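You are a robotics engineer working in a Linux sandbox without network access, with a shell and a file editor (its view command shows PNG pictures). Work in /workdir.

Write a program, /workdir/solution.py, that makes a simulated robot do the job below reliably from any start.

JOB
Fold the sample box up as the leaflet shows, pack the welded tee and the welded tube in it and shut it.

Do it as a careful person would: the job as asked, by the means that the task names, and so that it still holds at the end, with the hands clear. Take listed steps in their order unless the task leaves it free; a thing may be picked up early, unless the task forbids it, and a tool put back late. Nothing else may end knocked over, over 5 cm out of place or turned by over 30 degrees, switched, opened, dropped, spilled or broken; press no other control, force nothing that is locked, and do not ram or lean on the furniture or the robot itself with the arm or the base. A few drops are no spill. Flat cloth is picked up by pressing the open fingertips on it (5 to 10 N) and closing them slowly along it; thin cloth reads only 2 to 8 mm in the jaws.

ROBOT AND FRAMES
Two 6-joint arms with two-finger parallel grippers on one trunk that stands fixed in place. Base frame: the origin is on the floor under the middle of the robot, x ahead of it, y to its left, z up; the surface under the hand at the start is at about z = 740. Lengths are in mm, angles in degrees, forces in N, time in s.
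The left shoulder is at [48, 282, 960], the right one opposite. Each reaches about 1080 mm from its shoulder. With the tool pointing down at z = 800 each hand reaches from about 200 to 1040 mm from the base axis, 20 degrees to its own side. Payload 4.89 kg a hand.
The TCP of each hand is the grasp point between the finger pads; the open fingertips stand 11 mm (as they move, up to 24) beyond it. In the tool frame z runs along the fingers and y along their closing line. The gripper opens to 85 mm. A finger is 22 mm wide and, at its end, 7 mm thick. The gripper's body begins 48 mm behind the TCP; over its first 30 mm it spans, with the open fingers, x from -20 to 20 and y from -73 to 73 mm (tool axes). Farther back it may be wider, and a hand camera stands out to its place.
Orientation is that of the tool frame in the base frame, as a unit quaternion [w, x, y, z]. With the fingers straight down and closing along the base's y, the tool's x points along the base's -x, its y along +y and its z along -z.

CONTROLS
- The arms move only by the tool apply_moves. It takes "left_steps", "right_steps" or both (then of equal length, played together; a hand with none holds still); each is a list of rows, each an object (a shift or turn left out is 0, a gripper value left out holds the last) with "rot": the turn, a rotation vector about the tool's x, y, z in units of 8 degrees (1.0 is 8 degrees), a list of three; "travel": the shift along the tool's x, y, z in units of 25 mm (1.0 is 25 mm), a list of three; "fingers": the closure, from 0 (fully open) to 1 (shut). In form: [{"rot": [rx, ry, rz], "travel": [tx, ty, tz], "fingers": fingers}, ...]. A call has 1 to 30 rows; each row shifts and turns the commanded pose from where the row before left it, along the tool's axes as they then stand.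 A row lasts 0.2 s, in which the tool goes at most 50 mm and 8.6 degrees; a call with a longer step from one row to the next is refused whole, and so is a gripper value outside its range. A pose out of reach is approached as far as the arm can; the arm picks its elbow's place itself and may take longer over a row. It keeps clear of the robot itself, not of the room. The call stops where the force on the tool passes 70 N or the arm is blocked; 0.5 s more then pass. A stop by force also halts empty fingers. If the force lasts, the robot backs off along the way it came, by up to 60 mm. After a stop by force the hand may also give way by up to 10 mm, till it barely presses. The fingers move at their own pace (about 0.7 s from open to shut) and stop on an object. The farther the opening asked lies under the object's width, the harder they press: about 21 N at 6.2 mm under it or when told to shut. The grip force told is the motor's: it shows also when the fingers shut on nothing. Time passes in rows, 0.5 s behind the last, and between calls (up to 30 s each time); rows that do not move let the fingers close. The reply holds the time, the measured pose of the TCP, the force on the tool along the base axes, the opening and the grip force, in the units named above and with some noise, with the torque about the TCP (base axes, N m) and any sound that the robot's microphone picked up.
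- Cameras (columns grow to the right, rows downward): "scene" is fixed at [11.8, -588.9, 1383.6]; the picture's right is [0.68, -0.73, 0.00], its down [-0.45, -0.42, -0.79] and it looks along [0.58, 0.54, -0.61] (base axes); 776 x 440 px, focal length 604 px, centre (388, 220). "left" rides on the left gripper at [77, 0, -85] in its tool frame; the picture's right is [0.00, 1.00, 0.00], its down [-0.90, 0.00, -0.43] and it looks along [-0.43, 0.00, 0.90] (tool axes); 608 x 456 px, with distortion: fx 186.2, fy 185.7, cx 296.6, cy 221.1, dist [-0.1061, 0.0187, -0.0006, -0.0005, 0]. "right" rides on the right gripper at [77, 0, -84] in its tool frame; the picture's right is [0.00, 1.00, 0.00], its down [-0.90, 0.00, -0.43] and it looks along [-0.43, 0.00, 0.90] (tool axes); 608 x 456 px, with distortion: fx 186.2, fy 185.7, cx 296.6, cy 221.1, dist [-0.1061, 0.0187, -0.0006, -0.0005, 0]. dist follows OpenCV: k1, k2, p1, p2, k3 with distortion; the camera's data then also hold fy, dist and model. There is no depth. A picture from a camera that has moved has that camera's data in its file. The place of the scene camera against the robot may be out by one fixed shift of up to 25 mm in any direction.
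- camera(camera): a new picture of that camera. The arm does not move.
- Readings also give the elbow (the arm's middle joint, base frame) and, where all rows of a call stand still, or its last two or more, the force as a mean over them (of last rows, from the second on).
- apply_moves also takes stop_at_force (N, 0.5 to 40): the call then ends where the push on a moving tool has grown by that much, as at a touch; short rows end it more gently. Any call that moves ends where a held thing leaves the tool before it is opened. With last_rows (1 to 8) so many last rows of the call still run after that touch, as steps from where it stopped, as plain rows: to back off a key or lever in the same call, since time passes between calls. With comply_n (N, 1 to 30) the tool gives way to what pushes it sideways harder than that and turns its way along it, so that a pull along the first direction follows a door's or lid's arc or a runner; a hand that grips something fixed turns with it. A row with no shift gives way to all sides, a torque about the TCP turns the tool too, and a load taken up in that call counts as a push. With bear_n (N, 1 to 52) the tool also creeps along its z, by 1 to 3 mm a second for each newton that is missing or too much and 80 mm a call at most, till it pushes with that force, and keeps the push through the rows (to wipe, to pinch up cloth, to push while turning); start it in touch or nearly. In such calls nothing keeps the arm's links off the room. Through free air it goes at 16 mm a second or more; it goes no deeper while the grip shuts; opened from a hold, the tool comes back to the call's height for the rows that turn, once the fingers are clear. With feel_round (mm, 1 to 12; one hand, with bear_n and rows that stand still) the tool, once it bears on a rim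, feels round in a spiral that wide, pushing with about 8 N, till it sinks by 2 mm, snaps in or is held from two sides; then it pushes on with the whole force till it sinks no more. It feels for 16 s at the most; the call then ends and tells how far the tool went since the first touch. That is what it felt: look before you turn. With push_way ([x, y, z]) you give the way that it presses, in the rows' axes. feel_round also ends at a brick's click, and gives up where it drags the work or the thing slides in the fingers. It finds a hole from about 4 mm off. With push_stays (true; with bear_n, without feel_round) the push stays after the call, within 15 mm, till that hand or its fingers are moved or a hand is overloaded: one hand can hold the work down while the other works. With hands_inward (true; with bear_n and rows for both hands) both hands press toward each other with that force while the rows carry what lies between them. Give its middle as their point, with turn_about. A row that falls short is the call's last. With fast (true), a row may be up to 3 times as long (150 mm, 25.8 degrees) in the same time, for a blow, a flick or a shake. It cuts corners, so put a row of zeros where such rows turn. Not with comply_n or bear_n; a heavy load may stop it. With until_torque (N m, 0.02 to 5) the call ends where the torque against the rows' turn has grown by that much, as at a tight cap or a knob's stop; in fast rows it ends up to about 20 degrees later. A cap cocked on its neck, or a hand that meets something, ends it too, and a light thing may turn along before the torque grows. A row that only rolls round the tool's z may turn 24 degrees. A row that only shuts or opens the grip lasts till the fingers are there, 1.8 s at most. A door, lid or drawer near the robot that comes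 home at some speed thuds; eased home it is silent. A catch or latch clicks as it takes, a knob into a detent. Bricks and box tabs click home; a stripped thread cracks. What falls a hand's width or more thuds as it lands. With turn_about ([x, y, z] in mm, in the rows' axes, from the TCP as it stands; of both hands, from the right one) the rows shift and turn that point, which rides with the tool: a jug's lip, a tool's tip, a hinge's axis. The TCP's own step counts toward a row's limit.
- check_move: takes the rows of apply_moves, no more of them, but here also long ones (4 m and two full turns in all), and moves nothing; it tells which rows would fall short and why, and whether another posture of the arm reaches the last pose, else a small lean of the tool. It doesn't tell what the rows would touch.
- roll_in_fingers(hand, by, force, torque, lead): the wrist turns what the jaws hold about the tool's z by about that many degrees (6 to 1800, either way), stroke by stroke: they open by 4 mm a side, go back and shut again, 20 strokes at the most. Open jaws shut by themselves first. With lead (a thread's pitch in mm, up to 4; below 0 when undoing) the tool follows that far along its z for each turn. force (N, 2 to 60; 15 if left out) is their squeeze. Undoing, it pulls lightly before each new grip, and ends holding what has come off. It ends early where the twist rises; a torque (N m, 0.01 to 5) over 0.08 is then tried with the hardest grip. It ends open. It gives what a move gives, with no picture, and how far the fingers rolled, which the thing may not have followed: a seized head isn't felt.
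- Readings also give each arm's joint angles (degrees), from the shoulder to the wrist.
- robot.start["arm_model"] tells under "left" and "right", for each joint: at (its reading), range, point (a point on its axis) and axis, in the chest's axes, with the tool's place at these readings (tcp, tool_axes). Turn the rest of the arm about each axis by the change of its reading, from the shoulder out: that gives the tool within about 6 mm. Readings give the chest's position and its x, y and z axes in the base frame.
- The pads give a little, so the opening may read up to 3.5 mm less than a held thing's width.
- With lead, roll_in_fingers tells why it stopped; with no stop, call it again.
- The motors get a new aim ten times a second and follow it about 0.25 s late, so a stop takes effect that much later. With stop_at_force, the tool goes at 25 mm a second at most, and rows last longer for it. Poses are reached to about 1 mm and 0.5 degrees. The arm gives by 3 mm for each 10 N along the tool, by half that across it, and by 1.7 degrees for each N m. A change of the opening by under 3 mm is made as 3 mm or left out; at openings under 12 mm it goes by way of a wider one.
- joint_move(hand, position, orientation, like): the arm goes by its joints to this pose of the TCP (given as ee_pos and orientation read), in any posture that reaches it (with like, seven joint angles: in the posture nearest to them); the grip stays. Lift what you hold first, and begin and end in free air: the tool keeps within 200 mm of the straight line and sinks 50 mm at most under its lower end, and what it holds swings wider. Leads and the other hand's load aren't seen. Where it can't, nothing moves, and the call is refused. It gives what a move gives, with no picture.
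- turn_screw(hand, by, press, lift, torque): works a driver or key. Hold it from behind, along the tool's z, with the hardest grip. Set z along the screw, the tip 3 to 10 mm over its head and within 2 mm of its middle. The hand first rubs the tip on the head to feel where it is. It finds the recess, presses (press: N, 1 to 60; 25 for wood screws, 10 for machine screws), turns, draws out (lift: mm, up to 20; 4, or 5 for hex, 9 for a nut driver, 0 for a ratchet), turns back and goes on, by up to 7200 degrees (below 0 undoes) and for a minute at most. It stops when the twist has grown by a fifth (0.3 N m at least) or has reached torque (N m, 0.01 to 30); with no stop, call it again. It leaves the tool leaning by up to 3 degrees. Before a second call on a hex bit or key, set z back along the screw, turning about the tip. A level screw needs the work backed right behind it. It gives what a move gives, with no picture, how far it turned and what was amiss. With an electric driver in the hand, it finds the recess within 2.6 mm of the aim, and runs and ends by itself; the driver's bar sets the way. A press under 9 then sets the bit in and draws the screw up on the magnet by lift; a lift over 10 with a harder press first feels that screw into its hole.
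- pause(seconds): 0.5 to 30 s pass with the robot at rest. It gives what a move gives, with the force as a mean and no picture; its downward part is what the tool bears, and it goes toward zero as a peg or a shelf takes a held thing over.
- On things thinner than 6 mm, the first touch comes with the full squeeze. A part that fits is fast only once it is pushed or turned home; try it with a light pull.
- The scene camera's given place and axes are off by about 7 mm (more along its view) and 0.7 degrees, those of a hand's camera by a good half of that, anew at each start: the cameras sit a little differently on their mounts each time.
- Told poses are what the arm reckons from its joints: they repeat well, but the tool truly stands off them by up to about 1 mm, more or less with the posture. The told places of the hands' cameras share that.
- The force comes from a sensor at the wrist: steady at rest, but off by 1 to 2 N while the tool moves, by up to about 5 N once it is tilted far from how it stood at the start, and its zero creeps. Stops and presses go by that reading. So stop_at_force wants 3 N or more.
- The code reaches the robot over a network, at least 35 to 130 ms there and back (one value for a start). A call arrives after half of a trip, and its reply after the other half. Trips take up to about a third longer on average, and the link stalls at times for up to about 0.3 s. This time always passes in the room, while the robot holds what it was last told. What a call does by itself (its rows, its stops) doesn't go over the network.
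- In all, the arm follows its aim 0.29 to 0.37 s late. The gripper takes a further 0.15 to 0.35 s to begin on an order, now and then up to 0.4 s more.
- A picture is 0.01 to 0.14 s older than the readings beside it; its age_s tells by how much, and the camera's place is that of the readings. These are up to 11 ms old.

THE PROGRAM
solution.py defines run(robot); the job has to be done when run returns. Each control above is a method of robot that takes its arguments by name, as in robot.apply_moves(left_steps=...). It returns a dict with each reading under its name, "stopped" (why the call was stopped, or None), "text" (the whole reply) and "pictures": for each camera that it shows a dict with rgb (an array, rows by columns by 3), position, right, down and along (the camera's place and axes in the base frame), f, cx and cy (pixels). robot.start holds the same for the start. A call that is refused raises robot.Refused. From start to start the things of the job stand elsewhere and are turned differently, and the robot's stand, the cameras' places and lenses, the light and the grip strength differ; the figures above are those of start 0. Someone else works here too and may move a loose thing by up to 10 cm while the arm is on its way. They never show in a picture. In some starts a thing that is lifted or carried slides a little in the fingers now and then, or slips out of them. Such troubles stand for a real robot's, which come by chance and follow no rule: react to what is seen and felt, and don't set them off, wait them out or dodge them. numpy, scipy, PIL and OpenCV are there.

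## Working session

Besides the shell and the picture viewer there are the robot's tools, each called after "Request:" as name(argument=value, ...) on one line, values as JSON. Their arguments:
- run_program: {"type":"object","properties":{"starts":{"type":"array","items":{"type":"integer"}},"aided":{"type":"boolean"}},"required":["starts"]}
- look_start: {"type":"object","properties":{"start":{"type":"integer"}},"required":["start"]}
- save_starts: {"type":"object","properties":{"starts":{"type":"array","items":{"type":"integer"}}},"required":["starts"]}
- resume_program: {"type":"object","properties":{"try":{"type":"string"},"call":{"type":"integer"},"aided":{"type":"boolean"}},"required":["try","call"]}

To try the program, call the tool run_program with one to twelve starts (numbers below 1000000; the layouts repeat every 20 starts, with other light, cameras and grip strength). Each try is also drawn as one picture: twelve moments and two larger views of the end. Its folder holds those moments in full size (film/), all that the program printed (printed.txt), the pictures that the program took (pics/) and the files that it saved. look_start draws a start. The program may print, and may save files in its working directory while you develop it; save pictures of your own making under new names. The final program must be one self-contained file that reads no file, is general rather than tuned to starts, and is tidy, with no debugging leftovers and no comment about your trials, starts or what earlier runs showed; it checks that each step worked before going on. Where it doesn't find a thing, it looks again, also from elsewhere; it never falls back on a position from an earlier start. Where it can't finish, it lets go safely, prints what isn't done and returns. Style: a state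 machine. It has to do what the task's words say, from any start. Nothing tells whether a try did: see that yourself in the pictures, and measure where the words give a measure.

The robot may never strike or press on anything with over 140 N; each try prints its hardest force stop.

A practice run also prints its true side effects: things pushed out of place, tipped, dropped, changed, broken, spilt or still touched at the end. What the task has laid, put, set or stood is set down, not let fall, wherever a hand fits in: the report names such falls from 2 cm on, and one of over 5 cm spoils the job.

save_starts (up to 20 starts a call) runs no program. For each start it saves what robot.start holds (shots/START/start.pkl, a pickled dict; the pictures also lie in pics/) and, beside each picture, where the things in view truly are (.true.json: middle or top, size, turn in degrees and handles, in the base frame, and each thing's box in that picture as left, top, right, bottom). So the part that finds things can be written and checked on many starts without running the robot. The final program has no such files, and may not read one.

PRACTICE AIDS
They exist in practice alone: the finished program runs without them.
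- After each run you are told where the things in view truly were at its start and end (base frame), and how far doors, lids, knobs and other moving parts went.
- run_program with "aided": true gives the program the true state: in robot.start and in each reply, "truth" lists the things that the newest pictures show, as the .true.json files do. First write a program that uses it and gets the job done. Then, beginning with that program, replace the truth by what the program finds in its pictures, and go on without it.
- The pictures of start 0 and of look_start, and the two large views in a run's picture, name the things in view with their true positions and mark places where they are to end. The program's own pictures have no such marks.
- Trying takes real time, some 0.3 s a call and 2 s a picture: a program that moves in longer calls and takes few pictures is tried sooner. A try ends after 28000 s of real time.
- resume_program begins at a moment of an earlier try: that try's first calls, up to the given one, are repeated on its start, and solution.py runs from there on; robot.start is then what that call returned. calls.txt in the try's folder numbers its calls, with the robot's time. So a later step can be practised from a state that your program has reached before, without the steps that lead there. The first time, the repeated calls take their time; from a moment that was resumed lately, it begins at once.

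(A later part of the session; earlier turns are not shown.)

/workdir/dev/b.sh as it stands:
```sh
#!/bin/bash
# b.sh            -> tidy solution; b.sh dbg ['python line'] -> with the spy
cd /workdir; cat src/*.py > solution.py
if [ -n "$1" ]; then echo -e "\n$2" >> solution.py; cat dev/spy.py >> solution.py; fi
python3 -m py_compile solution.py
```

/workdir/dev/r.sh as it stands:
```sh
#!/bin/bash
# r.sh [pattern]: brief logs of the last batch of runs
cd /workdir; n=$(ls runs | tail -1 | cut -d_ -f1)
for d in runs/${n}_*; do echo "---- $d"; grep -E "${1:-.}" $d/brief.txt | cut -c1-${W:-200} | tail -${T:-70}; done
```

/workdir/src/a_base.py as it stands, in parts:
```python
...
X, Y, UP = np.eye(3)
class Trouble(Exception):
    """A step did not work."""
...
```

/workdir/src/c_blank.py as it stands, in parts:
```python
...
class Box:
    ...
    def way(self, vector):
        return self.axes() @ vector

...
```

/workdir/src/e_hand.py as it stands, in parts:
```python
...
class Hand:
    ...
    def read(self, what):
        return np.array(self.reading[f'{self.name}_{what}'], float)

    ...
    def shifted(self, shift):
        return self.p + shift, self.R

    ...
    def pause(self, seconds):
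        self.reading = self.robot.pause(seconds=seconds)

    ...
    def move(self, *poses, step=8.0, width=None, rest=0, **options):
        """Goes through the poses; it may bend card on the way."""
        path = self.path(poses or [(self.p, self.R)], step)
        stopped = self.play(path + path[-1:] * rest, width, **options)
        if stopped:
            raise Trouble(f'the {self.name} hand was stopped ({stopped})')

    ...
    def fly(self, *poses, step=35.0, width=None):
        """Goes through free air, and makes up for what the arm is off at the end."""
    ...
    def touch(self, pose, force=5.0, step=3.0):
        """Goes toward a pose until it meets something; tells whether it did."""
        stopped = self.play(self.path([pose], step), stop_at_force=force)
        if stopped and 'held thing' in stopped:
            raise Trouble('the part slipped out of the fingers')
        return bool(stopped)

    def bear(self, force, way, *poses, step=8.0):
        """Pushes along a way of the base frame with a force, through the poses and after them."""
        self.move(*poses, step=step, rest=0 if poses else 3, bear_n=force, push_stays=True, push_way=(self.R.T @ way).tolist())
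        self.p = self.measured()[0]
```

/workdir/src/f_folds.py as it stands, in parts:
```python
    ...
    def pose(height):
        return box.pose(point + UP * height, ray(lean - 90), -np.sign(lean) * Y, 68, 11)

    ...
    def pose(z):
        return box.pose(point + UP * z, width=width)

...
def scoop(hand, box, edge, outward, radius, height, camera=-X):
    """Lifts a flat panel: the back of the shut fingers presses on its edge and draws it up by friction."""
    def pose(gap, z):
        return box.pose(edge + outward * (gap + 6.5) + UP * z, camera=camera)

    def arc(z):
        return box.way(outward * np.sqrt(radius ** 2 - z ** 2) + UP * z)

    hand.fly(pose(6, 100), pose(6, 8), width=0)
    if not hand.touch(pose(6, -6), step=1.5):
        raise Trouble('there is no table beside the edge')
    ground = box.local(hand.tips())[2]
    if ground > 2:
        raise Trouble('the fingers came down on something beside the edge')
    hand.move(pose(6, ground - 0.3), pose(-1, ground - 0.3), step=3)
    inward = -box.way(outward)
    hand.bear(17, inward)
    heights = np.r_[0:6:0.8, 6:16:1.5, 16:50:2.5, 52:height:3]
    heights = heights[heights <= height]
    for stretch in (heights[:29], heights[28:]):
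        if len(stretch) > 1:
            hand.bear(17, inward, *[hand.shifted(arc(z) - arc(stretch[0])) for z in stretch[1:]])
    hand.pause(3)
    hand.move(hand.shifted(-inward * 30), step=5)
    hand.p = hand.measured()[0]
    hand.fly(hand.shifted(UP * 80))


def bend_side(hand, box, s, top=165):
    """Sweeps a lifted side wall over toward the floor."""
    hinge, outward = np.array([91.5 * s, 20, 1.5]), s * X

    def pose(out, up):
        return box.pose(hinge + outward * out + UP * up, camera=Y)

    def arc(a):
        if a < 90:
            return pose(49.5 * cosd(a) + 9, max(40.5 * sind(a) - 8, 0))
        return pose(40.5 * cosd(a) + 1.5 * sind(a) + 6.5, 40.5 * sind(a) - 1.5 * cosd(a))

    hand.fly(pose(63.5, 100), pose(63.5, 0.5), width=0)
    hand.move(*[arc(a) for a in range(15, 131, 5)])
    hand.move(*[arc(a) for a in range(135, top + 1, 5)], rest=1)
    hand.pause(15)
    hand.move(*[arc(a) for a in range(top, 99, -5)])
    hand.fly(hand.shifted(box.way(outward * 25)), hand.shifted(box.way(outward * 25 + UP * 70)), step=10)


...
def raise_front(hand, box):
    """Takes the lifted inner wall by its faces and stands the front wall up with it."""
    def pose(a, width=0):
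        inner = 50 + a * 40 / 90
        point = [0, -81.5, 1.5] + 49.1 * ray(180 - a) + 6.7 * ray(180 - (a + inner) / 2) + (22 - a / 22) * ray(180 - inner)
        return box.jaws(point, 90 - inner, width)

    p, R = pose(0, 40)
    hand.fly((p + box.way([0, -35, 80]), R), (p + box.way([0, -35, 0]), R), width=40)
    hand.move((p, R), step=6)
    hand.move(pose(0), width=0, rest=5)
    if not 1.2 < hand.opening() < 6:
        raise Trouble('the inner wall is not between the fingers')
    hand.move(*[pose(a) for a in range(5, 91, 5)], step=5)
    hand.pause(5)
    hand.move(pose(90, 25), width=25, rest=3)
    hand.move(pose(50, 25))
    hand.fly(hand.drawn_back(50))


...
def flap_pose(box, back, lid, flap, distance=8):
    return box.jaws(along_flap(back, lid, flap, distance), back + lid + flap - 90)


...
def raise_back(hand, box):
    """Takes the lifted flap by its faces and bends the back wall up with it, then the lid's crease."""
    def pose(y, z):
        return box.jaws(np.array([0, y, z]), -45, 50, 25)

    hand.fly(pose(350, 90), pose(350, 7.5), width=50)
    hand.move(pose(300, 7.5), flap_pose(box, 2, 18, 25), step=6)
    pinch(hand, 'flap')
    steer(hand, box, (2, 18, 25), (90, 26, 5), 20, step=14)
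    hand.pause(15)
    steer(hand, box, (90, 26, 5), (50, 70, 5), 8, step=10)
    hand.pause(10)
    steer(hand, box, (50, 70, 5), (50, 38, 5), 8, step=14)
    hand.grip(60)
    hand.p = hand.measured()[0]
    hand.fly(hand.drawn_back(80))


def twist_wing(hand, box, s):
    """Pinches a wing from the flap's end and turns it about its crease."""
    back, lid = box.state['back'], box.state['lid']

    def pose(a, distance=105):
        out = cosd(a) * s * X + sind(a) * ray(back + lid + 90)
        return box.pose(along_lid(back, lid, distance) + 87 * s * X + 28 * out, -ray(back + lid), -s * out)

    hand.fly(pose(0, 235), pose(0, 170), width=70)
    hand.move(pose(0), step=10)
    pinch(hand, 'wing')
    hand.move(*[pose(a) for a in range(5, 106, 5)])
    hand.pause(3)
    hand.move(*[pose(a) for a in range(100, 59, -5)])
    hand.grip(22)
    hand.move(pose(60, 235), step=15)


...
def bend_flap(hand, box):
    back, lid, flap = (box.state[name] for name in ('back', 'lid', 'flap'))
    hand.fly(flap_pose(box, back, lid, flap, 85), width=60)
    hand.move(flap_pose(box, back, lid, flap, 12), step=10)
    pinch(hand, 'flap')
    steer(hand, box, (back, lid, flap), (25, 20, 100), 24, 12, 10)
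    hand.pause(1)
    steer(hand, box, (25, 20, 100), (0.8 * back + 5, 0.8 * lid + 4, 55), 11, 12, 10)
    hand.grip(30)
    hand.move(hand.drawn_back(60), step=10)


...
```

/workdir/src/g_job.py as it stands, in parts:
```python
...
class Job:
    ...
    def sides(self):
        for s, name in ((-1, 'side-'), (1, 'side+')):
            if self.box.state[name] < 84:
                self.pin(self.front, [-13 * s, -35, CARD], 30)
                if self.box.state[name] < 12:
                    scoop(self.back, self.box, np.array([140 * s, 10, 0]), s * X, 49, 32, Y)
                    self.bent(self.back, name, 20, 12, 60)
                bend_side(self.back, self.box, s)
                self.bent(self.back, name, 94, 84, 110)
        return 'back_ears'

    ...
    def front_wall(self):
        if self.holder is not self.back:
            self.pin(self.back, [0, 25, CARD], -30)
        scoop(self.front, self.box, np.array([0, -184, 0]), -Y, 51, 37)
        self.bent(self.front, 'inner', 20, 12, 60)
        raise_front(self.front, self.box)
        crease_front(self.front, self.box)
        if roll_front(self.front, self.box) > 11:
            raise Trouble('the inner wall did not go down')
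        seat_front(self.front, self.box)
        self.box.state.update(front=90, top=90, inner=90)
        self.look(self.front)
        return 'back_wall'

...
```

```bash
cd /workdir && python3 - <<'E'
p='src/f_folds.py'; s=open(p).read()
s=s.replace("""    hand.move(*[arc(a) for a in range(top, 99, -5)])
    hand.fly(hand.shifted(box.way(outward * 25)), hand.shifted(box.way(outward * 25 + UP * 70)), step=10)""","""    hand.move(*[arc(a) for a in range(top, 109, -5)], pose(4, 45), pose(16, 55), step=4)
    hand.fly(pose(25, 110))""")
open(p,'w').write(s)
p='src/g_job.py'; s=open(p).read()
s=s.replace("self.box.state[name] < 84","self.box.state[name] < 78").replace("94, 84, 110","94, 78, 110")
open(p,'w').write(s)
E
ls runs/042_start0/*.pkl; dev/b.sh dbg "TRUTH=1; RESUME='/workdir/runs/040_start0/at_53.pkl'"
```

```text
runs/042_start0/at_53.pkl
runs/042_start0/looks.pkl
```

Request:
resume_program(try="040_start0", call=53, aided=true)

```text
start 0: the program ran to its end; ended at 482 s after 162 calls; force stops 0; side effects: lab box is still touched; picture: runs/043_start0/film.png
truly, at the start (base frame, mm): sample box middle [448.0, -33.0, 741.0], turned -20.0 degrees; welded tee middle [546.0, -344.0, 750.0], turned -30.0 degrees; sample box inside top [449.0, -31.0, 743.0], turned -20.0 degrees; welded tube middle [487.0, 327.0, 750.0], turned -147.0 degrees; sample box lid flap middle [550.0, 253.0, 741.0], turned to 0.0 degrees (shut 90.0, open 0.0); sample box lid middle [518.0, 162.0, 741.0], turned to 0.0 degrees (shut 90.0, open 0.0); sample box right lid wing middle [618.0, 130.0, 741.0], turned to 0.0 degrees (shut 90.0, open 0.0); sample box left lid wing middle [419.0, 201.0, 741.0], turned to 0.0 degrees (shut 90.0, open 0.0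); sample box right front ear middle [521.0, -173.0, 741.0], turned to -0.0 degrees (shut 90.0, open 0.0); leaflet middle [754.0, -13.0, 873.0], turned -89.0 degrees; sample box back wall middle [484.0, 67.0, 741.0], turned to -0.0 degrees (shut 90.0, open 0.0); sample box right back ear middle [593.0, 28.0, 741.0], turned to 0.0 degrees (shut 90.0, open 0.0); sample box left back ear middle [374.0, 106.0, 741.0], turned to 0.0 degrees (shut 90.0, open 0.0); sample box inner wall middle [394.0, -185.0, 741.0], turned to 0.0 degrees (shut 90.0, open 0.0); sample box wall top middle [403.0, -159.0, 741.0], turned to -0.0 degrees (shut 90.0, open 0.0); sample box right side middle [557.0, -72.0, 741.0], turned to 0.0 degrees (shut 90.0, open 0.0)
truly, at the end (base frame, mm): sample box middle [468.0, -29.0, 741.0], turned 2.0 degrees; welded tee middle [546.0, -344.0, 750.0], turned -30.0 degrees; sample box inside top [468.0, -28.0, 743.0], turned 2.0 degrees; welded tube middle [377.0, -289.0, 750.0], turned -180.0 degrees; sample box back wall middle [465.0, 77.0, 741.0], turned to 0.2 degrees (shut 90.0, open 0.0); sample box left back ear middle [401.0, 49.0, 767.0], turned to 84.6 degrees (shut 90.0, open 0.0); sample box right back ear middle [531.0, 54.0, 767.0], turned to 82.5 degrees (shut 90.0, open 0.0); sample box left side middle [376.0, -32.0, 766.0], turned to 88.1 degrees (shut 90.0, open 0.0); sample box right side middle [561.0, -27.0, 766.0], turned to 87.4 degrees (shut 90.0, open 0.0); sample box left front ear middle [407.0, -113.0, 767.0], turned to 82.5 degrees (shut 90.0, open 0.0); sample box right front ear middle [534.0, -110.0, 767.0], turned to 81.9 degrees (shut 90.0, open 0.0); sample box front wall middle [471.0, -136.0, 742.0], turned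 to 0.8 degrees (shut 90.0, open 0.0); sample box wall top middle [472.0, -164.0, 743.0], turned to 11.2 degrees (shut 90.0, open 0.0); sample box inner wall middle [473.0, -189.0, 753.0], turned to 10.3 degrees (shut 90.0, open 0.0); sample box lid middle [462.0, 178.0, 742.0], turned to -0.2 degrees (shut 90.0, open 0.0); sample box left lid wing middle [356.0, 178.0, 742.0], turned to 0.2 degrees (shut 90.0, open 0.0)
truly, parts that move: sample box lid flap turns from 90 (shut) to 0 (open) degrees: 0 at the start, 0 to 0.2 on the way, 0.2 at the end; sample box lid turns from 90 (shut) to 0 (open) degrees: 0 at the start, -0.2 to 0 on the way, -0.2 at the end; sample box right lid wing turns from 90 (shut) to 0 (open) degrees: 0 at the start, 0 to 0.2 on the way, 0.2 at the end; sample box left lid wing turns from 90 (shut) to 0 (open) degrees: 0 at the start, 0 to 0.3 on the way, 0.2 at the end; sample box right front ear turns from 90 (shut) to 0 (open) degrees: -0 at the start, -68.4 to 155.6 on the way, 81.9 at the end; sample box back wall turns from 90 (shut) to 0 (open) degrees: -0 at the start, -0 to 0.2 on the way, 0.2 at the end; sample box right back ear turns from 90 (shut) to 0 (open) degrees: 0 at the start, -68.4 to 156 on the way, 82.5 at the end; sample box left back ear turns from 90 (shut) to 0 (open) degrees: 0 at the start, -68.1 to 160.2 on the way, 84.6 at the end
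```

```bash
cd /workdir && dev/r.sh
```

```text
---- runs/043_start0
start @448,-33,741/-20/0 tee@546,-344,750/-30/0 tube@377,-289,750/-180/0
== sides #53 0s
#55 93s look r q1.00 447,-34/-19.7 x-0.8 y-0.8 yaw+0.3 
#71 120s look r q0.98 418,-31/-5.5 x-0.3 y-1.4 yaw-0.5 
#86 144s look r q0.99 410,-31/-1.5 x-1.6 y-1.5 yaw+0.5 
#96 162s look r q0.95 457,-31/-0.0 x-0.8 y-1.1 yaw-0.0 
#105 175s look r q0.96 463,-30/0.1 x-0.7 y-1.5 yaw+0.1 
#111 188s look l q1.00 462,-29/0.3 x-2.3 y-0.4 yaw+0.3 
#122 214s look l q0.99 466,-30/-0.3 x-2.7 y-0.2 yaw-0.3 side-=21(20)
#130 251s look l q0.98 466,-30/-0.2 x-2.6 y-0.2 yaw-0.2 side-=96(94) fe-=-39(-38) be-=-38(-38)
#135 260s look r q0.91 468,-31/-0.3 x-1.1 y-1.0 yaw-0.3 
#139 269s look l q0.99 466,-30/-0.3 x-2.5 y+0.1 yaw-0.3 
#150 297s look l q0.99 466,-30/0.0 x-2.0 y-0.5 yaw+0.0 side+=25(25)
#158 334s look l q0.98 466,-30/0.1 x-2.7 y-0.3 yaw+0.1 side+=95(94) fe+=-39(-38) be+=-39(-39)
== back_ears #158 334s
#163 342s look r q0.91 468,-31/0.0 x-1.1 y-1.3 yaw+0.0 
#167 352s look l q0.98 466,-30/0.0 x-2.7 y-0.2 yaw+0.0 
#182 396s look l q0.98 464,-32/1.7 x-2.5 y+0.4 yaw-0.3 side+=84(83) be+=83(83) side-=85(84) be-=88(85)
== front_ears #182 396s
#187 404s look l q0.98 465,-31/1.8 x-2.5 y-0.3 yaw-0.2 
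#191 414s look r q0.87 466,-32/1.7 x-0.7 y-1.4 yaw-0.3 
#205 461s look r q0.90 467,-32/1.7 x-1.3 y-1.4 yaw-0.3 side+=89(87) fe+=78(82) side-=90(88) fe-=79(82)
== front_wall #205 461s
#215 482s look r q0.87 467,-31/1.7 x-0.9 y-1.7 yaw-0.3 top=16(11) inner=9(10) fe+=85(82) be-=84(85)
#215 TROUBLE the crease of the inner stands at 10 degrees
gave up
end #215 482s x=468 y=-29 yaw=2 side-=88 side+=87 front=1 back=0 top=11 inner=10 lid=-0 flap=0 wing-=0 wing+=0 fe-=82 fe+=82 be-=85 be+=82
```

```bash
cd /workdir && sed -i "s/'inner', 20, 12, 60/'inner', 10, 4, 60/" src/g_job.py && dev/b.sh dbg "TRUTH=1; RESUME='/workdir/runs/043_start0/at_205.pkl'"
```

```text
(no output)
```

Request:
resume_program(try="043_start0", call=205, aided=true)

```text
start 0: the program ran to its end; ended at 634 s after 67 calls; force stops 1, the hardest at 70 N; side effects: lab box is still touched; picture: runs/044_start0/film.png
truly, at the start (base frame, mm): sample box middle [448.0, -33.0, 741.0], turned -20.0 degrees; welded tee middle [546.0, -344.0, 750.0], turned -30.0 degrees; sample box inside top [449.0, -31.0, 743.0], turned -20.0 degrees; welded tube middle [487.0, 327.0, 750.0], turned -147.0 degrees; sample box lid flap middle [550.0, 253.0, 741.0], turned to 0.0 degrees (shut 90.0, open 0.0); sample box lid middle [518.0, 162.0, 741.0], turned to 0.0 degrees (shut 90.0, open 0.0); sample box right lid wing middle [618.0, 130.0, 741.0], turned to 0.0 degrees (shut 90.0, open 0.0); sample box left lid wing middle [419.0, 201.0, 741.0], turned to 0.0 degrees (shut 90.0, open 0.0); sample box right front ear middle [521.0, -173.0, 741.0], turned to -0.0 degrees (shut 90.0, open 0.0); leaflet middle [754.0, -13.0, 873.0], turned -89.0 degrees; sample box back wall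 middle [484.0, 67.0, 741.0], turned to -0.0 degrees (shut 90.0, open 0.0); sample box right back ear middle [593.0, 28.0, 741.0], turned to 0.0 degrees (shut 90.0, open 0.0); sample box left back ear middle [374.0, 106.0, 741.0], turned to 0.0 degrees (shut 90.0, open 0.0); sample box inner wall middle [394.0, -185.0, 741.0], turned to 0.0 degrees (shut 90.0, open 0.0); sample box wall top middle [403.0, -159.0, 741.0], turned to -0.0 degrees (shut 90.0, open 0.0); sample box right side middle [557.0, -72.0, 741.0], turned to 0.0 degrees (shut 90.0, open 0.0)
truly, at the end (base frame, mm): sample box middle [471.0, -43.0, 741.0], turned 2.0 degrees; welded tee middle [546.0, -344.0, 750.0], turned -30.0 degrees; sample box inside top [471.0, -42.0, 743.0], turned 2.0 degrees; welded tube middle [377.0, -289.0, 750.0], turned -180.0 degrees; sample box lid flap middle [462.0, 260.0, 746.0], turned to 12.2 degrees (shut 90.0, open 0.0); sample box inner wall middle [474.0, -118.0, 767.0], turned to 91.2 degrees (shut 90.0, open 0.0); sample box front wall middle [474.0, -125.0, 766.0], turned to 89.4 degrees (shut 90.0, open 0.0); sample box wall top middle [474.0, -122.0, 791.0], turned to 87.9 degrees (shut 90.0, open 0.0); sample box left front ear middle [412.0, -124.0, 766.0], turned to 89.6 degrees (shut 90.0, open 0.0); sample box left side middle [380.0, -46.0, 766.0], turned to 90.1 degrees (shut 90.0, open 0.0); sample box right side middle [563.0, -40.0, 766.0], turned to 90.1 degrees (shut 90.0, open 0.0); sample box left back ear middle [405.0, 36.0, 766.0], turned to 84.3 degrees (shut 90.0, open 0.0); sample box lid middle [465.0, 164.0, 741.0], turned to -0.0 degrees (shut 90.0, open 0.0); sample box right back ear middle [533.0, 41.0, 766.0], turned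 to 82.2 degrees (shut 90.0, open 0.0); sample box back wall middle [468.0, 63.0, 741.0], turned to 0.0 degrees (shut 90.0, open 0.0); sample box left lid wing middle [359.0, 164.0, 742.0], turned to 0.2 degrees (shut 90.0, open 0.0)
truly, parts that move: sample box lid flap turns from 90 (shut) to 0 (open) degrees: 0 at the start, 0 to 13.4 on the way, 12.2 at the end; sample box lid turns from 90 (shut) to 0 (open) degrees: 0 at the start, -0.3 to 11.8 on the way, -0 at the end; sample box right lid wing turns from 90 (shut) to 0 (open) degrees: 0 at the start, 0 to 0.2 on the way, 0.2 at the end; sample box left lid wing turns from 90 (shut) to 0 (open) degrees: 0 at the start, 0 to 0.3 on the way, 0.2 at the end; sample box right front ear turns from 90 (shut) to 0 (open) degrees: -0 at the start, -68.4 to 155.6 on the way, 89.6 at the end; sample box back wall turns from 90 (shut) to 0 (open) degrees: -0 at the start, -0 to 0.3 on the way, 0 at the end; sample box right back ear turns from 90 (shut) to 0 (open) degrees: 0 at the start, -68.4 to 156 on the way, 82.2 at the end; sample box left back ear turns from 90 (shut) to 0 (open) degrees: 0 at the start, -68.1 to 160.2 on the way, 84.3 at the end
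```

```bash
cd /workdir && dev/r.sh
```

```text
---- runs/044_start0
start side-=88 side+=87 fe-=82 fe+=82 be-=85 be+=82 @468,-31,741/2/0 tee@546,-344,750/-30/0 tube@377,-289,750/-180/0
== front_wall #205 0s
#215 482s look r q0.90 467,-30/1.7 x-0.7 y-0.4 yaw-0.3 top=19(15) inner=5(6) side+=89(87) fe+=82(82) be+=82(82) side-=90(88) fe-=78(82) be-=87(85)
#235 548s front_wall.roll_front r tip 1 -69 19 F 1 2 1 w27 oF -1 1 39 | inner=53 ['stopped in row 3 (right hand): the held thing left the tool; the comma']
#243 564s seat_front.bear r tip -0 -76 52 F -4 -0 18 w0 oF -0 -0 38 | top=86 inner=94 ['heard: click, click']
#249 580s look r q0.87 467,-31/1.3 x-1.8 y-0.9 yaw-0.7 front=91(89) top=87(88) inner=91(91) fe+=86(90) side-=93(90) fe-=86(90)
== back_wall #249 580s
#254 589s look r q0.87 468,-32/1.4 x-1.3 y-1.1 yaw-0.6 
#259 599s look l q0.96 467,-31/1.8 x-2.2 y-0.3 yaw-0.2 top=89(88) fe+=90(90) fe-=90(90) be-=83(84)
#270 629s look l q0.98 468,-33/1.9 x-2.1 y-0.1 yaw-0.1 flap=11(10)
#272 634s back_wall.raise_back l tip 2 297 26 F 2 -0 0 w50 oF -2 -3 10 | flap=12 @471,-43,741/2/0 ['stopped in row 10 (right hand): the force on the tool passed its limit']
#272 TROUBLE the left hand was stopped (stopped in row 10 (right hand): the force on the tool passed its limit at 70 N (the readings are from after the stop); the commanded pose is now the measured on
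gave up
end #272 634s x=471 y=-43 yaw=2 side-=90 side+=90 front=89 back=0 top=88 inner=91 lid=-0 flap=12 wing-=0 wing+=0 fe-=90 fe+=90 be-=84 be+=82
```

```bash
cd /workdir && grep -E "^#(21[6-9]|2[2-7][0-9]) " runs/044_start0/log.txt | cut -c1-170; head -22 runs/029_start1/log.txt | cut -c1-150
```

```text
#216 485s raise_front.fly r tip -1 -185 21 F -0 1 2 w40 oF -2 2 40 |  
#217 486s front_wall.raise_front r tip -1 -151 22 F -0 -0 1 w40 oF -2 2 39 | top=16 
#218 488s front_wall.raise_front r tip -1 -148 22 F -0 6 2 w3 oF -2 2 39 | front=3 top=27 inner=18 
#219 493s front_wall.raise_front r tip -1 -125 60 F -1 3 -6 w3 oF -1 1 39 | front=45 top=18 inner=8 
#220 497s front_wall.raise_front r tip -0 -82 76 F -3 -4 -4 w3 oF -2 2 39 | front=88 top=6 inner=-3 fe-=89 fe+=89 
#221 pause | 
#222 505s front_wall.raise_front r tip -0 -81 76 F 0 -1 0 w25 oF -1 1 39 | front=74 top=16 inner=4 fe-=88 fe+=88 
#223 507s front_wall.raise_front r tip -0 -123 65 F -1 0 1 w25 oF -1 2 39 | front=49 fe-=84 fe+=84 
#224 508s raise_front.fly r tip -1 -137 112 F -0 0 1 w25 oF -1 1 39 |  
#225 510s crease_front.fly r tip -0 -165 84 F -0 0 2 w0 oF -1 2 39 |  
#226 513s front_wall.crease_front r tip 0 -90 83 F 0 -1 1 w0 oF -1 1 38 | side-=86 side+=86 front=75 top=24 inner=8 fe-=88 fe+=88 
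#227 519s front_wall.crease_front r tip -0 -50 52 F -1 1 6 w0 oF -1 1 39 | side-=88 side+=88 front=90 top=79 inner=15 fe-=93 fe+=93 
#228 pause | top=82 inner=13 @469,-30,741/2/0
#229 532s front_wall.crease_front r tip 0 -61 76 F -0 0 1 w0 oF -1 1 38 | front=77 top=59 inner=7 fe-=88 fe+=88 
#230 535s front_wall.crease_front r tip -0 -136 77 F -0 0 1 w0 oF -1 1 39 | front=51 top=47 inner=5 fe-=86 fe+=86 
#231 536s roll_front.fly r tip -0 -153 55 F 0 1 2 w34 oF -2 2 39 |  
#232 540s front_wall.roll_front r tip -0 -71 55 F -0 -0 2 w34 oF -1 1 39 | front=89 top=55 fe-=90 fe+=90 
#233 545s front_wall.roll_front r tip 0 -69 29 F -0 1 7 w36 oF -0 1 38 | side-=90 side+=90 front=90 top=98 inner=39 
#234 547s roll_front.grip r tip 0 -69 26 F 0 4 2 w27 oF -1 0 38 | inner=44 
#235 548s front_wall.roll_front r tip 1 -69 19 F 1 2 1 w27 oF -1 1 39 | inner=53 ['stopped in row 3 (right hand): the held thing left the tool; the comma']
#236 550s front_wall.roll_front r tip 0 -72 11 F 0 7 4 w27 oF -1 -0 38 | inner=61 
#237 552s roll_front.grip r tip 0 -73 11 F 0 4 4 w21 oF -1 0 38 | front=89 top=85 inner=79 
#238 555s front_wall.roll_front r tip -0 -76 11 F 1 6 7 w14 oF -1 -0 38 | top=72 inner=102 
#239 557s front_wall.roll_front r tip 0 -78 11 F 3 6 -5 w9 oF -1 0 39 | inner=109 
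#240 560s roll_front.grip r tip -0 -78 12 F -0 -0 1 w30 oF -1 -0 39 | top=78 inner=101 
#241 561s roll_front.fly r tip -0 -79 103 F -0 0 1 w30 oF -0 1 38 |  
#242 563s seat_front.fly r tip -0 -77 57 F -0 -0 1 w0 oF -1 0 39 |  
#243 564s seat_front.bear r tip -0 -76 52 F -4 -0 18 w0 oF -0 -0 38 | top=86 inner=94 ['heard: click, click']
#244 pause | top=88 inner=91
#245 576s front_wall.seat_front r tip -0 -76 62 F -0 0 0 w0 oF -1 -0 38 |  
#246 577s seat_front.fly r tip -0 -76 103 F -0 -0 0 w0 oF -0 -0 38 |  
#247 578s seat_front.fly r tip 1 -76 109 F -0 -0 1 w0 oF -1 0 38 |  
#248 580s go_to_post.fly r tip 28 -151 170 F -0 -0 1 w85 oF -0 -0 38 |  
#249 580s look r q0.87 467,-31/1.3 x-1.8 y-0.9 yaw-0.7 front=91(89) top=87(88) inner=91(91) fe+=86(90) side-=93(90) fe-=86(90)
#250 582s unpin.release l tip -3 14 9 F 2 0 1 w61 oF -0 0 1 | @469,-31,741/2/0 ['stopped in row 4 (left hand): the held thing left the tool; the comman']
#251 583s unpin.release l tip -1 15 27 F 1 0 -0 w68 oF -0 0 1 |  
#252 584s release.fly l tip -2 15 117 F 1 -0 0 w68 oF -0 0 1 |  
#253 589s go_to_post.fly l tip 36 150 170 F 0 -0 0 w85 oF -0 0 0 |  
#254 589s look r q0.87 468,-32/1.4 x-1.3 y-1.1 yaw-0.6 
#255 593s hold.fly r tip -0 -21 69 F -0 0 2 w68 oF 1 -0 1 |  
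#256 594s hold.fly r tip -0 -21 70 F 0 0 2 w68 oF 1 -0 0 |  
#257 598s hold.touch r tip -0 -21 9 F -0 1 3 w68 oF 1 -0 1 |  ['stopped in row 14 (right hand): the force on the tool changed by as mu']
#258 599s hold.bear r tip 0 -21 8 F -4 2 39 w73 oF 1 -0 0 |  
#259 599s look l q0.96 467,-31/1.8 x-2.2 y-0.3 yaw-0.2 top=89(88) fe+=90(90) fe-=90(90) be-=83(84)
#260 602s scoop.fly l tip 0 336 8 F 0 -0 1 w0 oF -4 4 39 |  
#261 604s scoop.touch l tip -0 336 -0 F 1 -0 1 w0 oF -4 3 38 |  ['stopped in row 8 (left hand): the force on the tool changed by as much']
#262 606s back_wall.scoop l tip 1 330 -0 F -0 3 3 w0 oF -4 3 39 |  
#263 607s scoop.bear l tip 2 329 -0 F 0 14 3 w0 oF -4 1 39 | @470,-32,741/2/0 
#264 614s scoop.bear l tip 1 320 48 F 1 13 3 w0 oF -4 -2 38 | lid=12 flap=13 @470,-33,741/2/0 
#265 618s scoop.bear l tip 1 245 102 F 0 -0 0 w0 oF -5 -1 38 | lid=-0 flap=10 
#266 pause | 
#267 624s back_wall.scoop l tip 1 259 102 F 0 -1 0 w0 oF -5 -2 39 |  
#268 626s scoop.fly l tip 1 259 181 F 1 -0 1 w0 oF -5 -1 38 |  
#269 629s go_to_post.fly l tip 37 150 170 F 1 -0 0 w85 oF -5 -0 38 |  
#270 629s look l q0.98 468,-33/1.9 x-2.1 y-0.1 yaw-0.1 flap=11(10)
#271 632s raise_back.fly l tip 0 332 25 F 2 0 1 w50 oF -5 -1 38 |  
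#272 634s back_wall.raise_back l tip 2 297 26 F 2 -0 0 w50 oF -2 -3 10 | flap=12 @471,-43,741/2/0 ['stopped in row 10 (right hand): the force on the tool passed its limit
#272 TROUBLE the left hand was stopped (stopped in row 10 (right hand): the force on the tool passed its limit at 70 N (the readings are from after the stop); the command
start FW=89 in=91 lbe=83 lfe=90 LS=90 rbe=83 rfe=90 RS=90 @495,71,741/0/0 top=88 tube@393,436,750/-96/0
#2 329s r tip -0 29 9 F 1 0 1 w68 oF -0 0 -1 |  ['stopped in row 4 (right hand): the held thing left the tool;']
#3 330s r tip 0 29 99 F 1 0 0 w68 oF -0 0 -0 |  
#4 333s r tip -0 -20 14 F 1 0 1 w68 oF -1 1 -1 |  
#5 334s r tip -0 -21 8 F -3 -1 33 w72 oF -0 1 -1 |  
#6 337s l tip -1 336 8 F -0 0 -0 w0 oF -3 2 40 |  
#7 339s l tip -0 330 -0 F -0 1 2 w0 oF -2 2 40 |  
#8 340s l tip -0 328 0 F -2 14 1 w0 oF -2 1 39 |  
#9 347s l tip -0 320 49 F -2 14 2 w0 oF -2 -2 39 | lid=12 flap=12 @495,70,741/0/0 
#10 351s l tip -0 296 104 F -1 9 4 w0 oF -2 -2 39 | lid=30 flap=11 @495,69,741/0/0 
#12 354s l tip 0 252 123 F -0 0 -0 w0 oF -2 -2 39 | lid=6 
#13 pause | @495,70,741/0/0
#14 363s l tip -0 342 110 F -0 -0 0 w0 oF -2 -2 39 |  
#16 366s l tip -0 308 123 F 0 -0 1 w71 oF -2 -2 40 |  
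#17 366s l tip 0 313 123 F 0 -1 0 w71 oF -2 -2 39 |  
#18 cam left | tee@471,-298,750/55/0
#19 369s l tip 0 278 88 F -0 -0 1 w71 oF -2 -1 39 |  
#20 372s l tip -0 272 82 F 0 -1 1 w0 oF -2 -2 39 | @496,70,741/0/0 
#21 375s l tip 1 229 146 F -0 0 -0 w0 oF -2 -1 39 |  
#22 378s l tip 1 165 190 F -0 0 -0 w0 oF -2 -1 39 |  
#23 381s l tip 1 89 208 F -1 1 -0 w0 oF -2 -1 39 |  
#24 384s l tip 1 13 196 F -0 1 -1 w0 oF -2 -1 39 |  
```

```bash
cd /workdir && python3 - <<'E'
p='src/f_folds.py'; s=open(p).read()
a=s.index("    heights = np.r_"); b=s.index("    hand.pause(3)\n    hand.move(hand.shifted(-inward")
s=s[:a]+'''    heights = height * np.linspace(0, 1, 20 + height // 10)[1:] ** 1.6
    hand.bear(17, inward, *[hand.shifted(arc(z) - arc(0)) for z in heights])
'''+s[b:]
s=s.replace("""    hand.move(pose(300, 7.5), flap_pose(box, 2, 18, 25), step=6)
""","""    hand.slip_in(pose(300, 7.5))
    hand.move(flap_pose(box, 2, 18, 25), step=6)
""")
s=s.replace("""    hand.move((p, R), step=6)
    hand.move(pose(0), width=0, rest=5)""","""    hand.slip_in((p, R))
    hand.move(pose(0), width=0, rest=5)""")
s=s.replace("    hand.move(pose(0), step=10)\n","    hand.slip_in(pose(0))\n").replace("    hand.move(flap_pose(box, back, lid, flap, 12), step=10)\n","    hand.slip_in(flap_pose(box, back, lid, flap, 12))\n")
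open(p,'w').write(s)
p='src/e_hand.py'; s=open(p).read()
s=s.replace('''    def bear(''','''    def slip_in(self, pose):
        """Brings the open fingers round something, and gives up if they run into it."""
        if self.touch(pose, force=10, step=5):
            raise Trouble(f'the {self.name} fingers ran into something')

    def bear(''')
open(p,'w').write(s)
E
dev/b.sh dbg "TRUTH=1; RESUME='/workdir/runs/044_start0/at_249.pkl'"
```

```text
(no output)
```

Request:
resume_program(try="044_start0", call=249, aided=true)

```text
start 0: the program ran to its end; ended at 962 s after 145 calls; force stops 0; side effects: none; picture: runs/045_start0/film.png
truly, at the start (base frame, mm): sample box middle [448.0, -33.0, 741.0], turned -20.0 degrees; welded tee middle [546.0, -344.0, 750.0], turned -30.0 degrees; sample box inside top [449.0, -31.0, 743.0], turned -20.0 degrees; welded tube middle [487.0, 327.0, 750.0], turned -147.0 degrees; sample box lid flap middle [550.0, 253.0, 741.0], turned to 0.0 degrees (shut 90.0, open 0.0); sample box lid middle [518.0, 162.0, 741.0], turned to 0.0 degrees (shut 90.0, open 0.0); sample box right lid wing middle [618.0, 130.0, 741.0], turned to 0.0 degrees (shut 90.0, open 0.0); sample box left lid wing middle [419.0, 201.0, 741.0], turned to 0.0 degrees (shut 90.0, open 0.0); sample box right front ear middle [521.0, -173.0, 741.0], turned to -0.0 degrees (shut 90.0, open 0.0); leaflet middle [754.0, -13.0, 873.0], turned -89.0 degrees; sample box back wall middle [484.0, 67.0, 741.0], turned to -0.0 degrees (shut 90.0, open 0.0); sample box right back ear middle [593.0, 28.0, 741.0], turned to 0.0 degrees (shut 90.0, open 0.0); sample box left back ear middle [374.0, 106.0, 741.0], turned to 0.0 degrees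 (shut 90.0, open 0.0); sample box inner wall middle [394.0, -185.0, 741.0], turned to 0.0 degrees (shut 90.0, open 0.0); sample box wall top middle [403.0, -159.0, 741.0], turned to -0.0 degrees (shut 90.0, open 0.0); sample box right side middle [557.0, -72.0, 741.0], turned to 0.0 degrees (shut 90.0, open 0.0)
truly, at the end (base frame, mm): sample box inside top [471.0, -35.0, 743.0], turned 2.0 degrees; sample box back wall middle [468.0, 46.0, 766.0], turned to 87.6 degrees (shut 90.0, open 0.0); sample box lid middle [470.0, -30.0, 789.0], turned to 93.7 degrees (shut 90.0, open 0.0); sample box wall top middle [473.0, -115.0, 791.0], turned to 87.7 degrees (shut 90.0, open 0.0); sample box front wall middle [474.0, -118.0, 766.0], turned to 89.4 degrees (shut 90.0, open 0.0); sample box inner wall middle [473.0, -111.0, 767.0], turned to 91.5 degrees (shut 90.0, open 0.0); sample box lid flap middle [473.0, -107.0, 767.0], turned to 86.0 degrees (shut 90.0, open 0.0); sample box left lid wing middle [388.0, -35.0, 770.0], turned to 102.6 degrees (shut 90.0, open 0.0); sample box left side middle [379.0, -40.0, 766.0], turned to 89.7 degrees (shut 90.0, open 0.0); sample box right side middle [562.0, -33.0, 766.0], turned to 89.5 degrees (shut 90.0, open 0.0); sample box left front ear middle [411.0, -117.0, 766.0], turned to 89.6 degrees (shut 90.0, open 0.0); leaflet middle [754.0, -13.0, 873.0], turned -89.0 degrees
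truly, parts that move: sample box lid flap turns from 90 (shut) to 0 (open) degrees: 0 at the start, -4.3 to 99.7 on the way, 86 at the end; sample box lid turns from 90 (shut) to 0 (open) degrees: 0 at the start, -0.3 to 93.7 on the way, 93.7 at the end; sample box right lid wing turns from 90 (shut) to 0 (open) degrees: 0 at the start, 0 to 172 on the way, 102.5 at the end; sample box left lid wing turns from 90 (shut) to 0 (open) degrees: 0 at the start, 0 to 172 on the way, 102.6 at the end; sample box right front ear turns from 90 (shut) to 0 (open) degrees: -0 at the start, -0 to 93.2 on the way, 89.6 at the end; sample box back wall turns from 90 (shut) to 0 (open) degrees: -0 at the start, -0 to 90.5 on the way, 87.6 at the end; sample box right back ear turns from 90 (shut) to 0 (open) degrees: 0 at the start, 0 to 90 on the way, 89.4 at the end; sample box left back ear turns from 90 (shut) to 0 (open) degrees: 0 at the start, 0 to 90 on the way, 89.4 at the end
```

```bash
cd /workdir && dev/r.sh; grep scoop runs/045_start0/log.txt | cut -c1-150
```

```text
---- runs/045_start0
start side-=90 side+=90 front=89 top=88 inner=91 fe-=90 fe+=90 be-=84 be+=82 @469,-30,741/2/0 tee@546,-344,750/-30/0 tube@377,-289,750/-180/0
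== back_wall #249 0s
#254 589s look r q0.90 467,-31/1.5 x-1.3 y-1.4 yaw-0.5 front=91(89) top=86(88) inner=91(91) side+=91(90) fe+=86(90) be+=84(82) side-=93(90) fe-=87(90) be-=87(84)
#258 599s look l q0.99 466,-31/1.7 x-1.9 y-0.7 yaw-0.3 top=89(88) fe+=90(90) fe-=90(90) be-=83(84)
#269 626s look l q0.96 466,-33/1.7 x-2.7 y-1.1 yaw-0.3 lid=6(6) flap=9(11) be-=81(84)
#283 682s look l q0.93 468,-32/1.7 x-1.0 y+0.0 yaw-0.3 back=48(48) lid=36(36) be+=86(86) be-=87(87)
== wings #283 682s
#293 710s look l q0.88 469,-33/2.0 x-0.2 y-0.7 yaw-0.0 flap=2(5) wing-=58(58)
#298 720s wings.squeeze_wing l tip -80 119 142 F -1 -0 -1 w29 oF -2 1 39 | wing-=123 ['stopped in row 4 (left hand): the held thing left the tool; the comman']
#306 745s look l q0.93 469,-33/1.7 x-2.0 y-1.4 yaw-0.3 front=85(89) top=62(88) inner=104(91) back=44(45) flap=6(5) wing-=104(103)
#317 773s look l q0.94 469,-36/1.8 x-1.8 y-4.3 yaw-0.2 front=89(89) top=92(88) inner=91(91) back=42(46) lid=39(34) wing+=49(58)
#322 783s wings.squeeze_wing l tip 82 124 142 F 5 -1 1 w28 oF -2 0 40 | wing+=123 ['stopped in row 4 (left hand): the held thing left the tool; the comman']
#330 808s look l q0.94 469,-36/1.9 x-1.9 y-3.9 yaw-0.1 front=94(89) top=54(88) inner=101(91) fe+=84(90) wing+=100(103) side-=93(90) fe-=81(90)
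== flap #330 808s
#340 832s look l q0.89 469,-34/1.9 x-2.0 y-1.7 yaw-0.1 top=89(88) inner=91(91) back=35(36) flap=54(51) wing+=94(103) side-=90(90) fe-=90(90) wing-=109(103)
== pack #340 832s
#345 841s look r q0.84 FAIL 469,-34/1.9 x-1.0 y-1.7 yaw-0.1 front=89(89) flap=51(51) fe+=90(90) wing+=103(103) wing-=103(103)
#347 part tee m0.99 546 -344 150 err -0 -0 0
#358 872s look r q0.87 468,-33/1.3 x-1.8 y-0.6 yaw-0.7 fe+=86(90) fe-=85(90) wing-=99(103)
#360 part tube m0.94 376 -289 181 err -0 0 1
#370 899s look r q0.85 FAIL 468,-33/1.3 x-1.8 y-0.6 yaw-0.7 fe+=90(90) fe-=90(90) wing-=103(103)
== shut #370 899s
#371 899s look l q0.94 468,-35/1.9 x-1.7 y-2.6 yaw-0.1 front=94(89) top=91(88) back=33(36) lid=39(36) flap=56(51) fe+=82(90) wing+=93(103) fe-=83(90) wing-=109(103)
#379 922s shut r tip -0 -70 60 F -0 2 1 w66 oF 1 1 1 | @470,-31,741/2/0 tee@469,-7,753/2/0 ['stopped in row 5 (right hand): the held thing left the tool; the comma']
#385 938s shut r tip -0 -85 54 F -0 1 1 w0 oF 1 1 2 | lid=81 flap=93 @471,-36,741/2/0 tee@469,-11,753/2/0 tube@470,-62,753/-179/0 ['stopped in row 4 (left hand): the held thing left the tool; the comm
#394 962s look r q0.86 469,-38/1.7 x-2.2 y-0.6 yaw-0.3 front=91(89) top=88(88) back=89(88) lid=94(94) flap=86(86) fe+=85(90) be+=89(89) wing+=102(102) fe-=86(90) be-=89(89) wing-=103(103)
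end #394 962s x=471 y=-37 yaw=2 side-=90 side+=90 front=89 back=88 top=88 inner=92 lid=94 flap=86 wing-=103 wing+=102 fe-=90 fe+=90 be-=89 be+=89
#259 602s scoop.fly l tip -1 335 9 F 1 0 0 w0 oF -3 5 41 | @468,-31,741/2/0 
#260 603s scoop.fly l tip 1 336 7 F 0 0 1 w0 oF -3 5 41 |  
#261 606s scoop.touch l tip 1 336 -0 F 1 -0 1 w0 oF -2 5 40 |  ['stopped in row 8 (left hand): the force on the tool changed by as much']
#262 607s back_wall.scoop l tip -0 330 -1 F 1 2 2 w0 oF -3 5 40 |  
#263 608s scoop.bear l tip 0 329 -0 F 1 14 3 w0 oF -3 3 40 |  
#264 615s scoop.bear l tip -0 298 104 F 1 6 3 w0 oF -3 -0 40 | back=3 lid=27 flap=8 @469,-32,741/2/0 
#266 621s back_wall.scoop l tip -0 311 103 F 0 -1 1 w0 oF -2 -1 40 |  
#267 622s scoop.fly l tip -1 311 183 F 0 0 0 w0 oF -2 -1 39 |  
```

```bash
cd /workdir; ls; wc -l src/*.py dev/*
```

```text
__pycache__
dev
pics
runs
shots
solution.py
src
start0
tmp
    55 src/a_base.py
   132 src/b_view.py
   203 src/c_blank.py
    51 src/d_parts.py
   111 src/e_hand.py
   291 src/f_folds.py
   324 src/g_job.py
     7 src/h_run.py
    99 dev/arm.py
     5 dev/b.sh
   104 dev/base.py
   117 dev/core.py
    49 dev/dbg.py
    64 dev/dry.py
    24 dev/e1.py
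    29 dev/e10.py
    12 dev/e11.py
    16 dev/e12.py
    33 dev/e13.py
    26 dev/e14.py
     8 dev/e15.py
    16 dev/e16.py
    14 dev/e17.py
    20 dev/e18.py
    15 dev/e19.py
    31 dev/e2.py
    16 dev/e20.py
    15 dev/e21.py
    23 dev/e22.py
    16 dev/e23.py
    12 dev/e24.py
    19 dev/e3.py
    22 dev/e4.py
    28 dev/e5.py
    33 dev/e6.py
    32 dev/e7.py
    20 dev/e8.py
    12 dev/e9.py
     6 dev/l.sh
     1 dev/mk.sh
    13 dev/mont.py
    25 dev/off.py
     4 dev/r.sh
    23 dev/show.py
   128 dev/spy.py
    35 dev/vis.py
   238 dev/x.py
  2577 total
```

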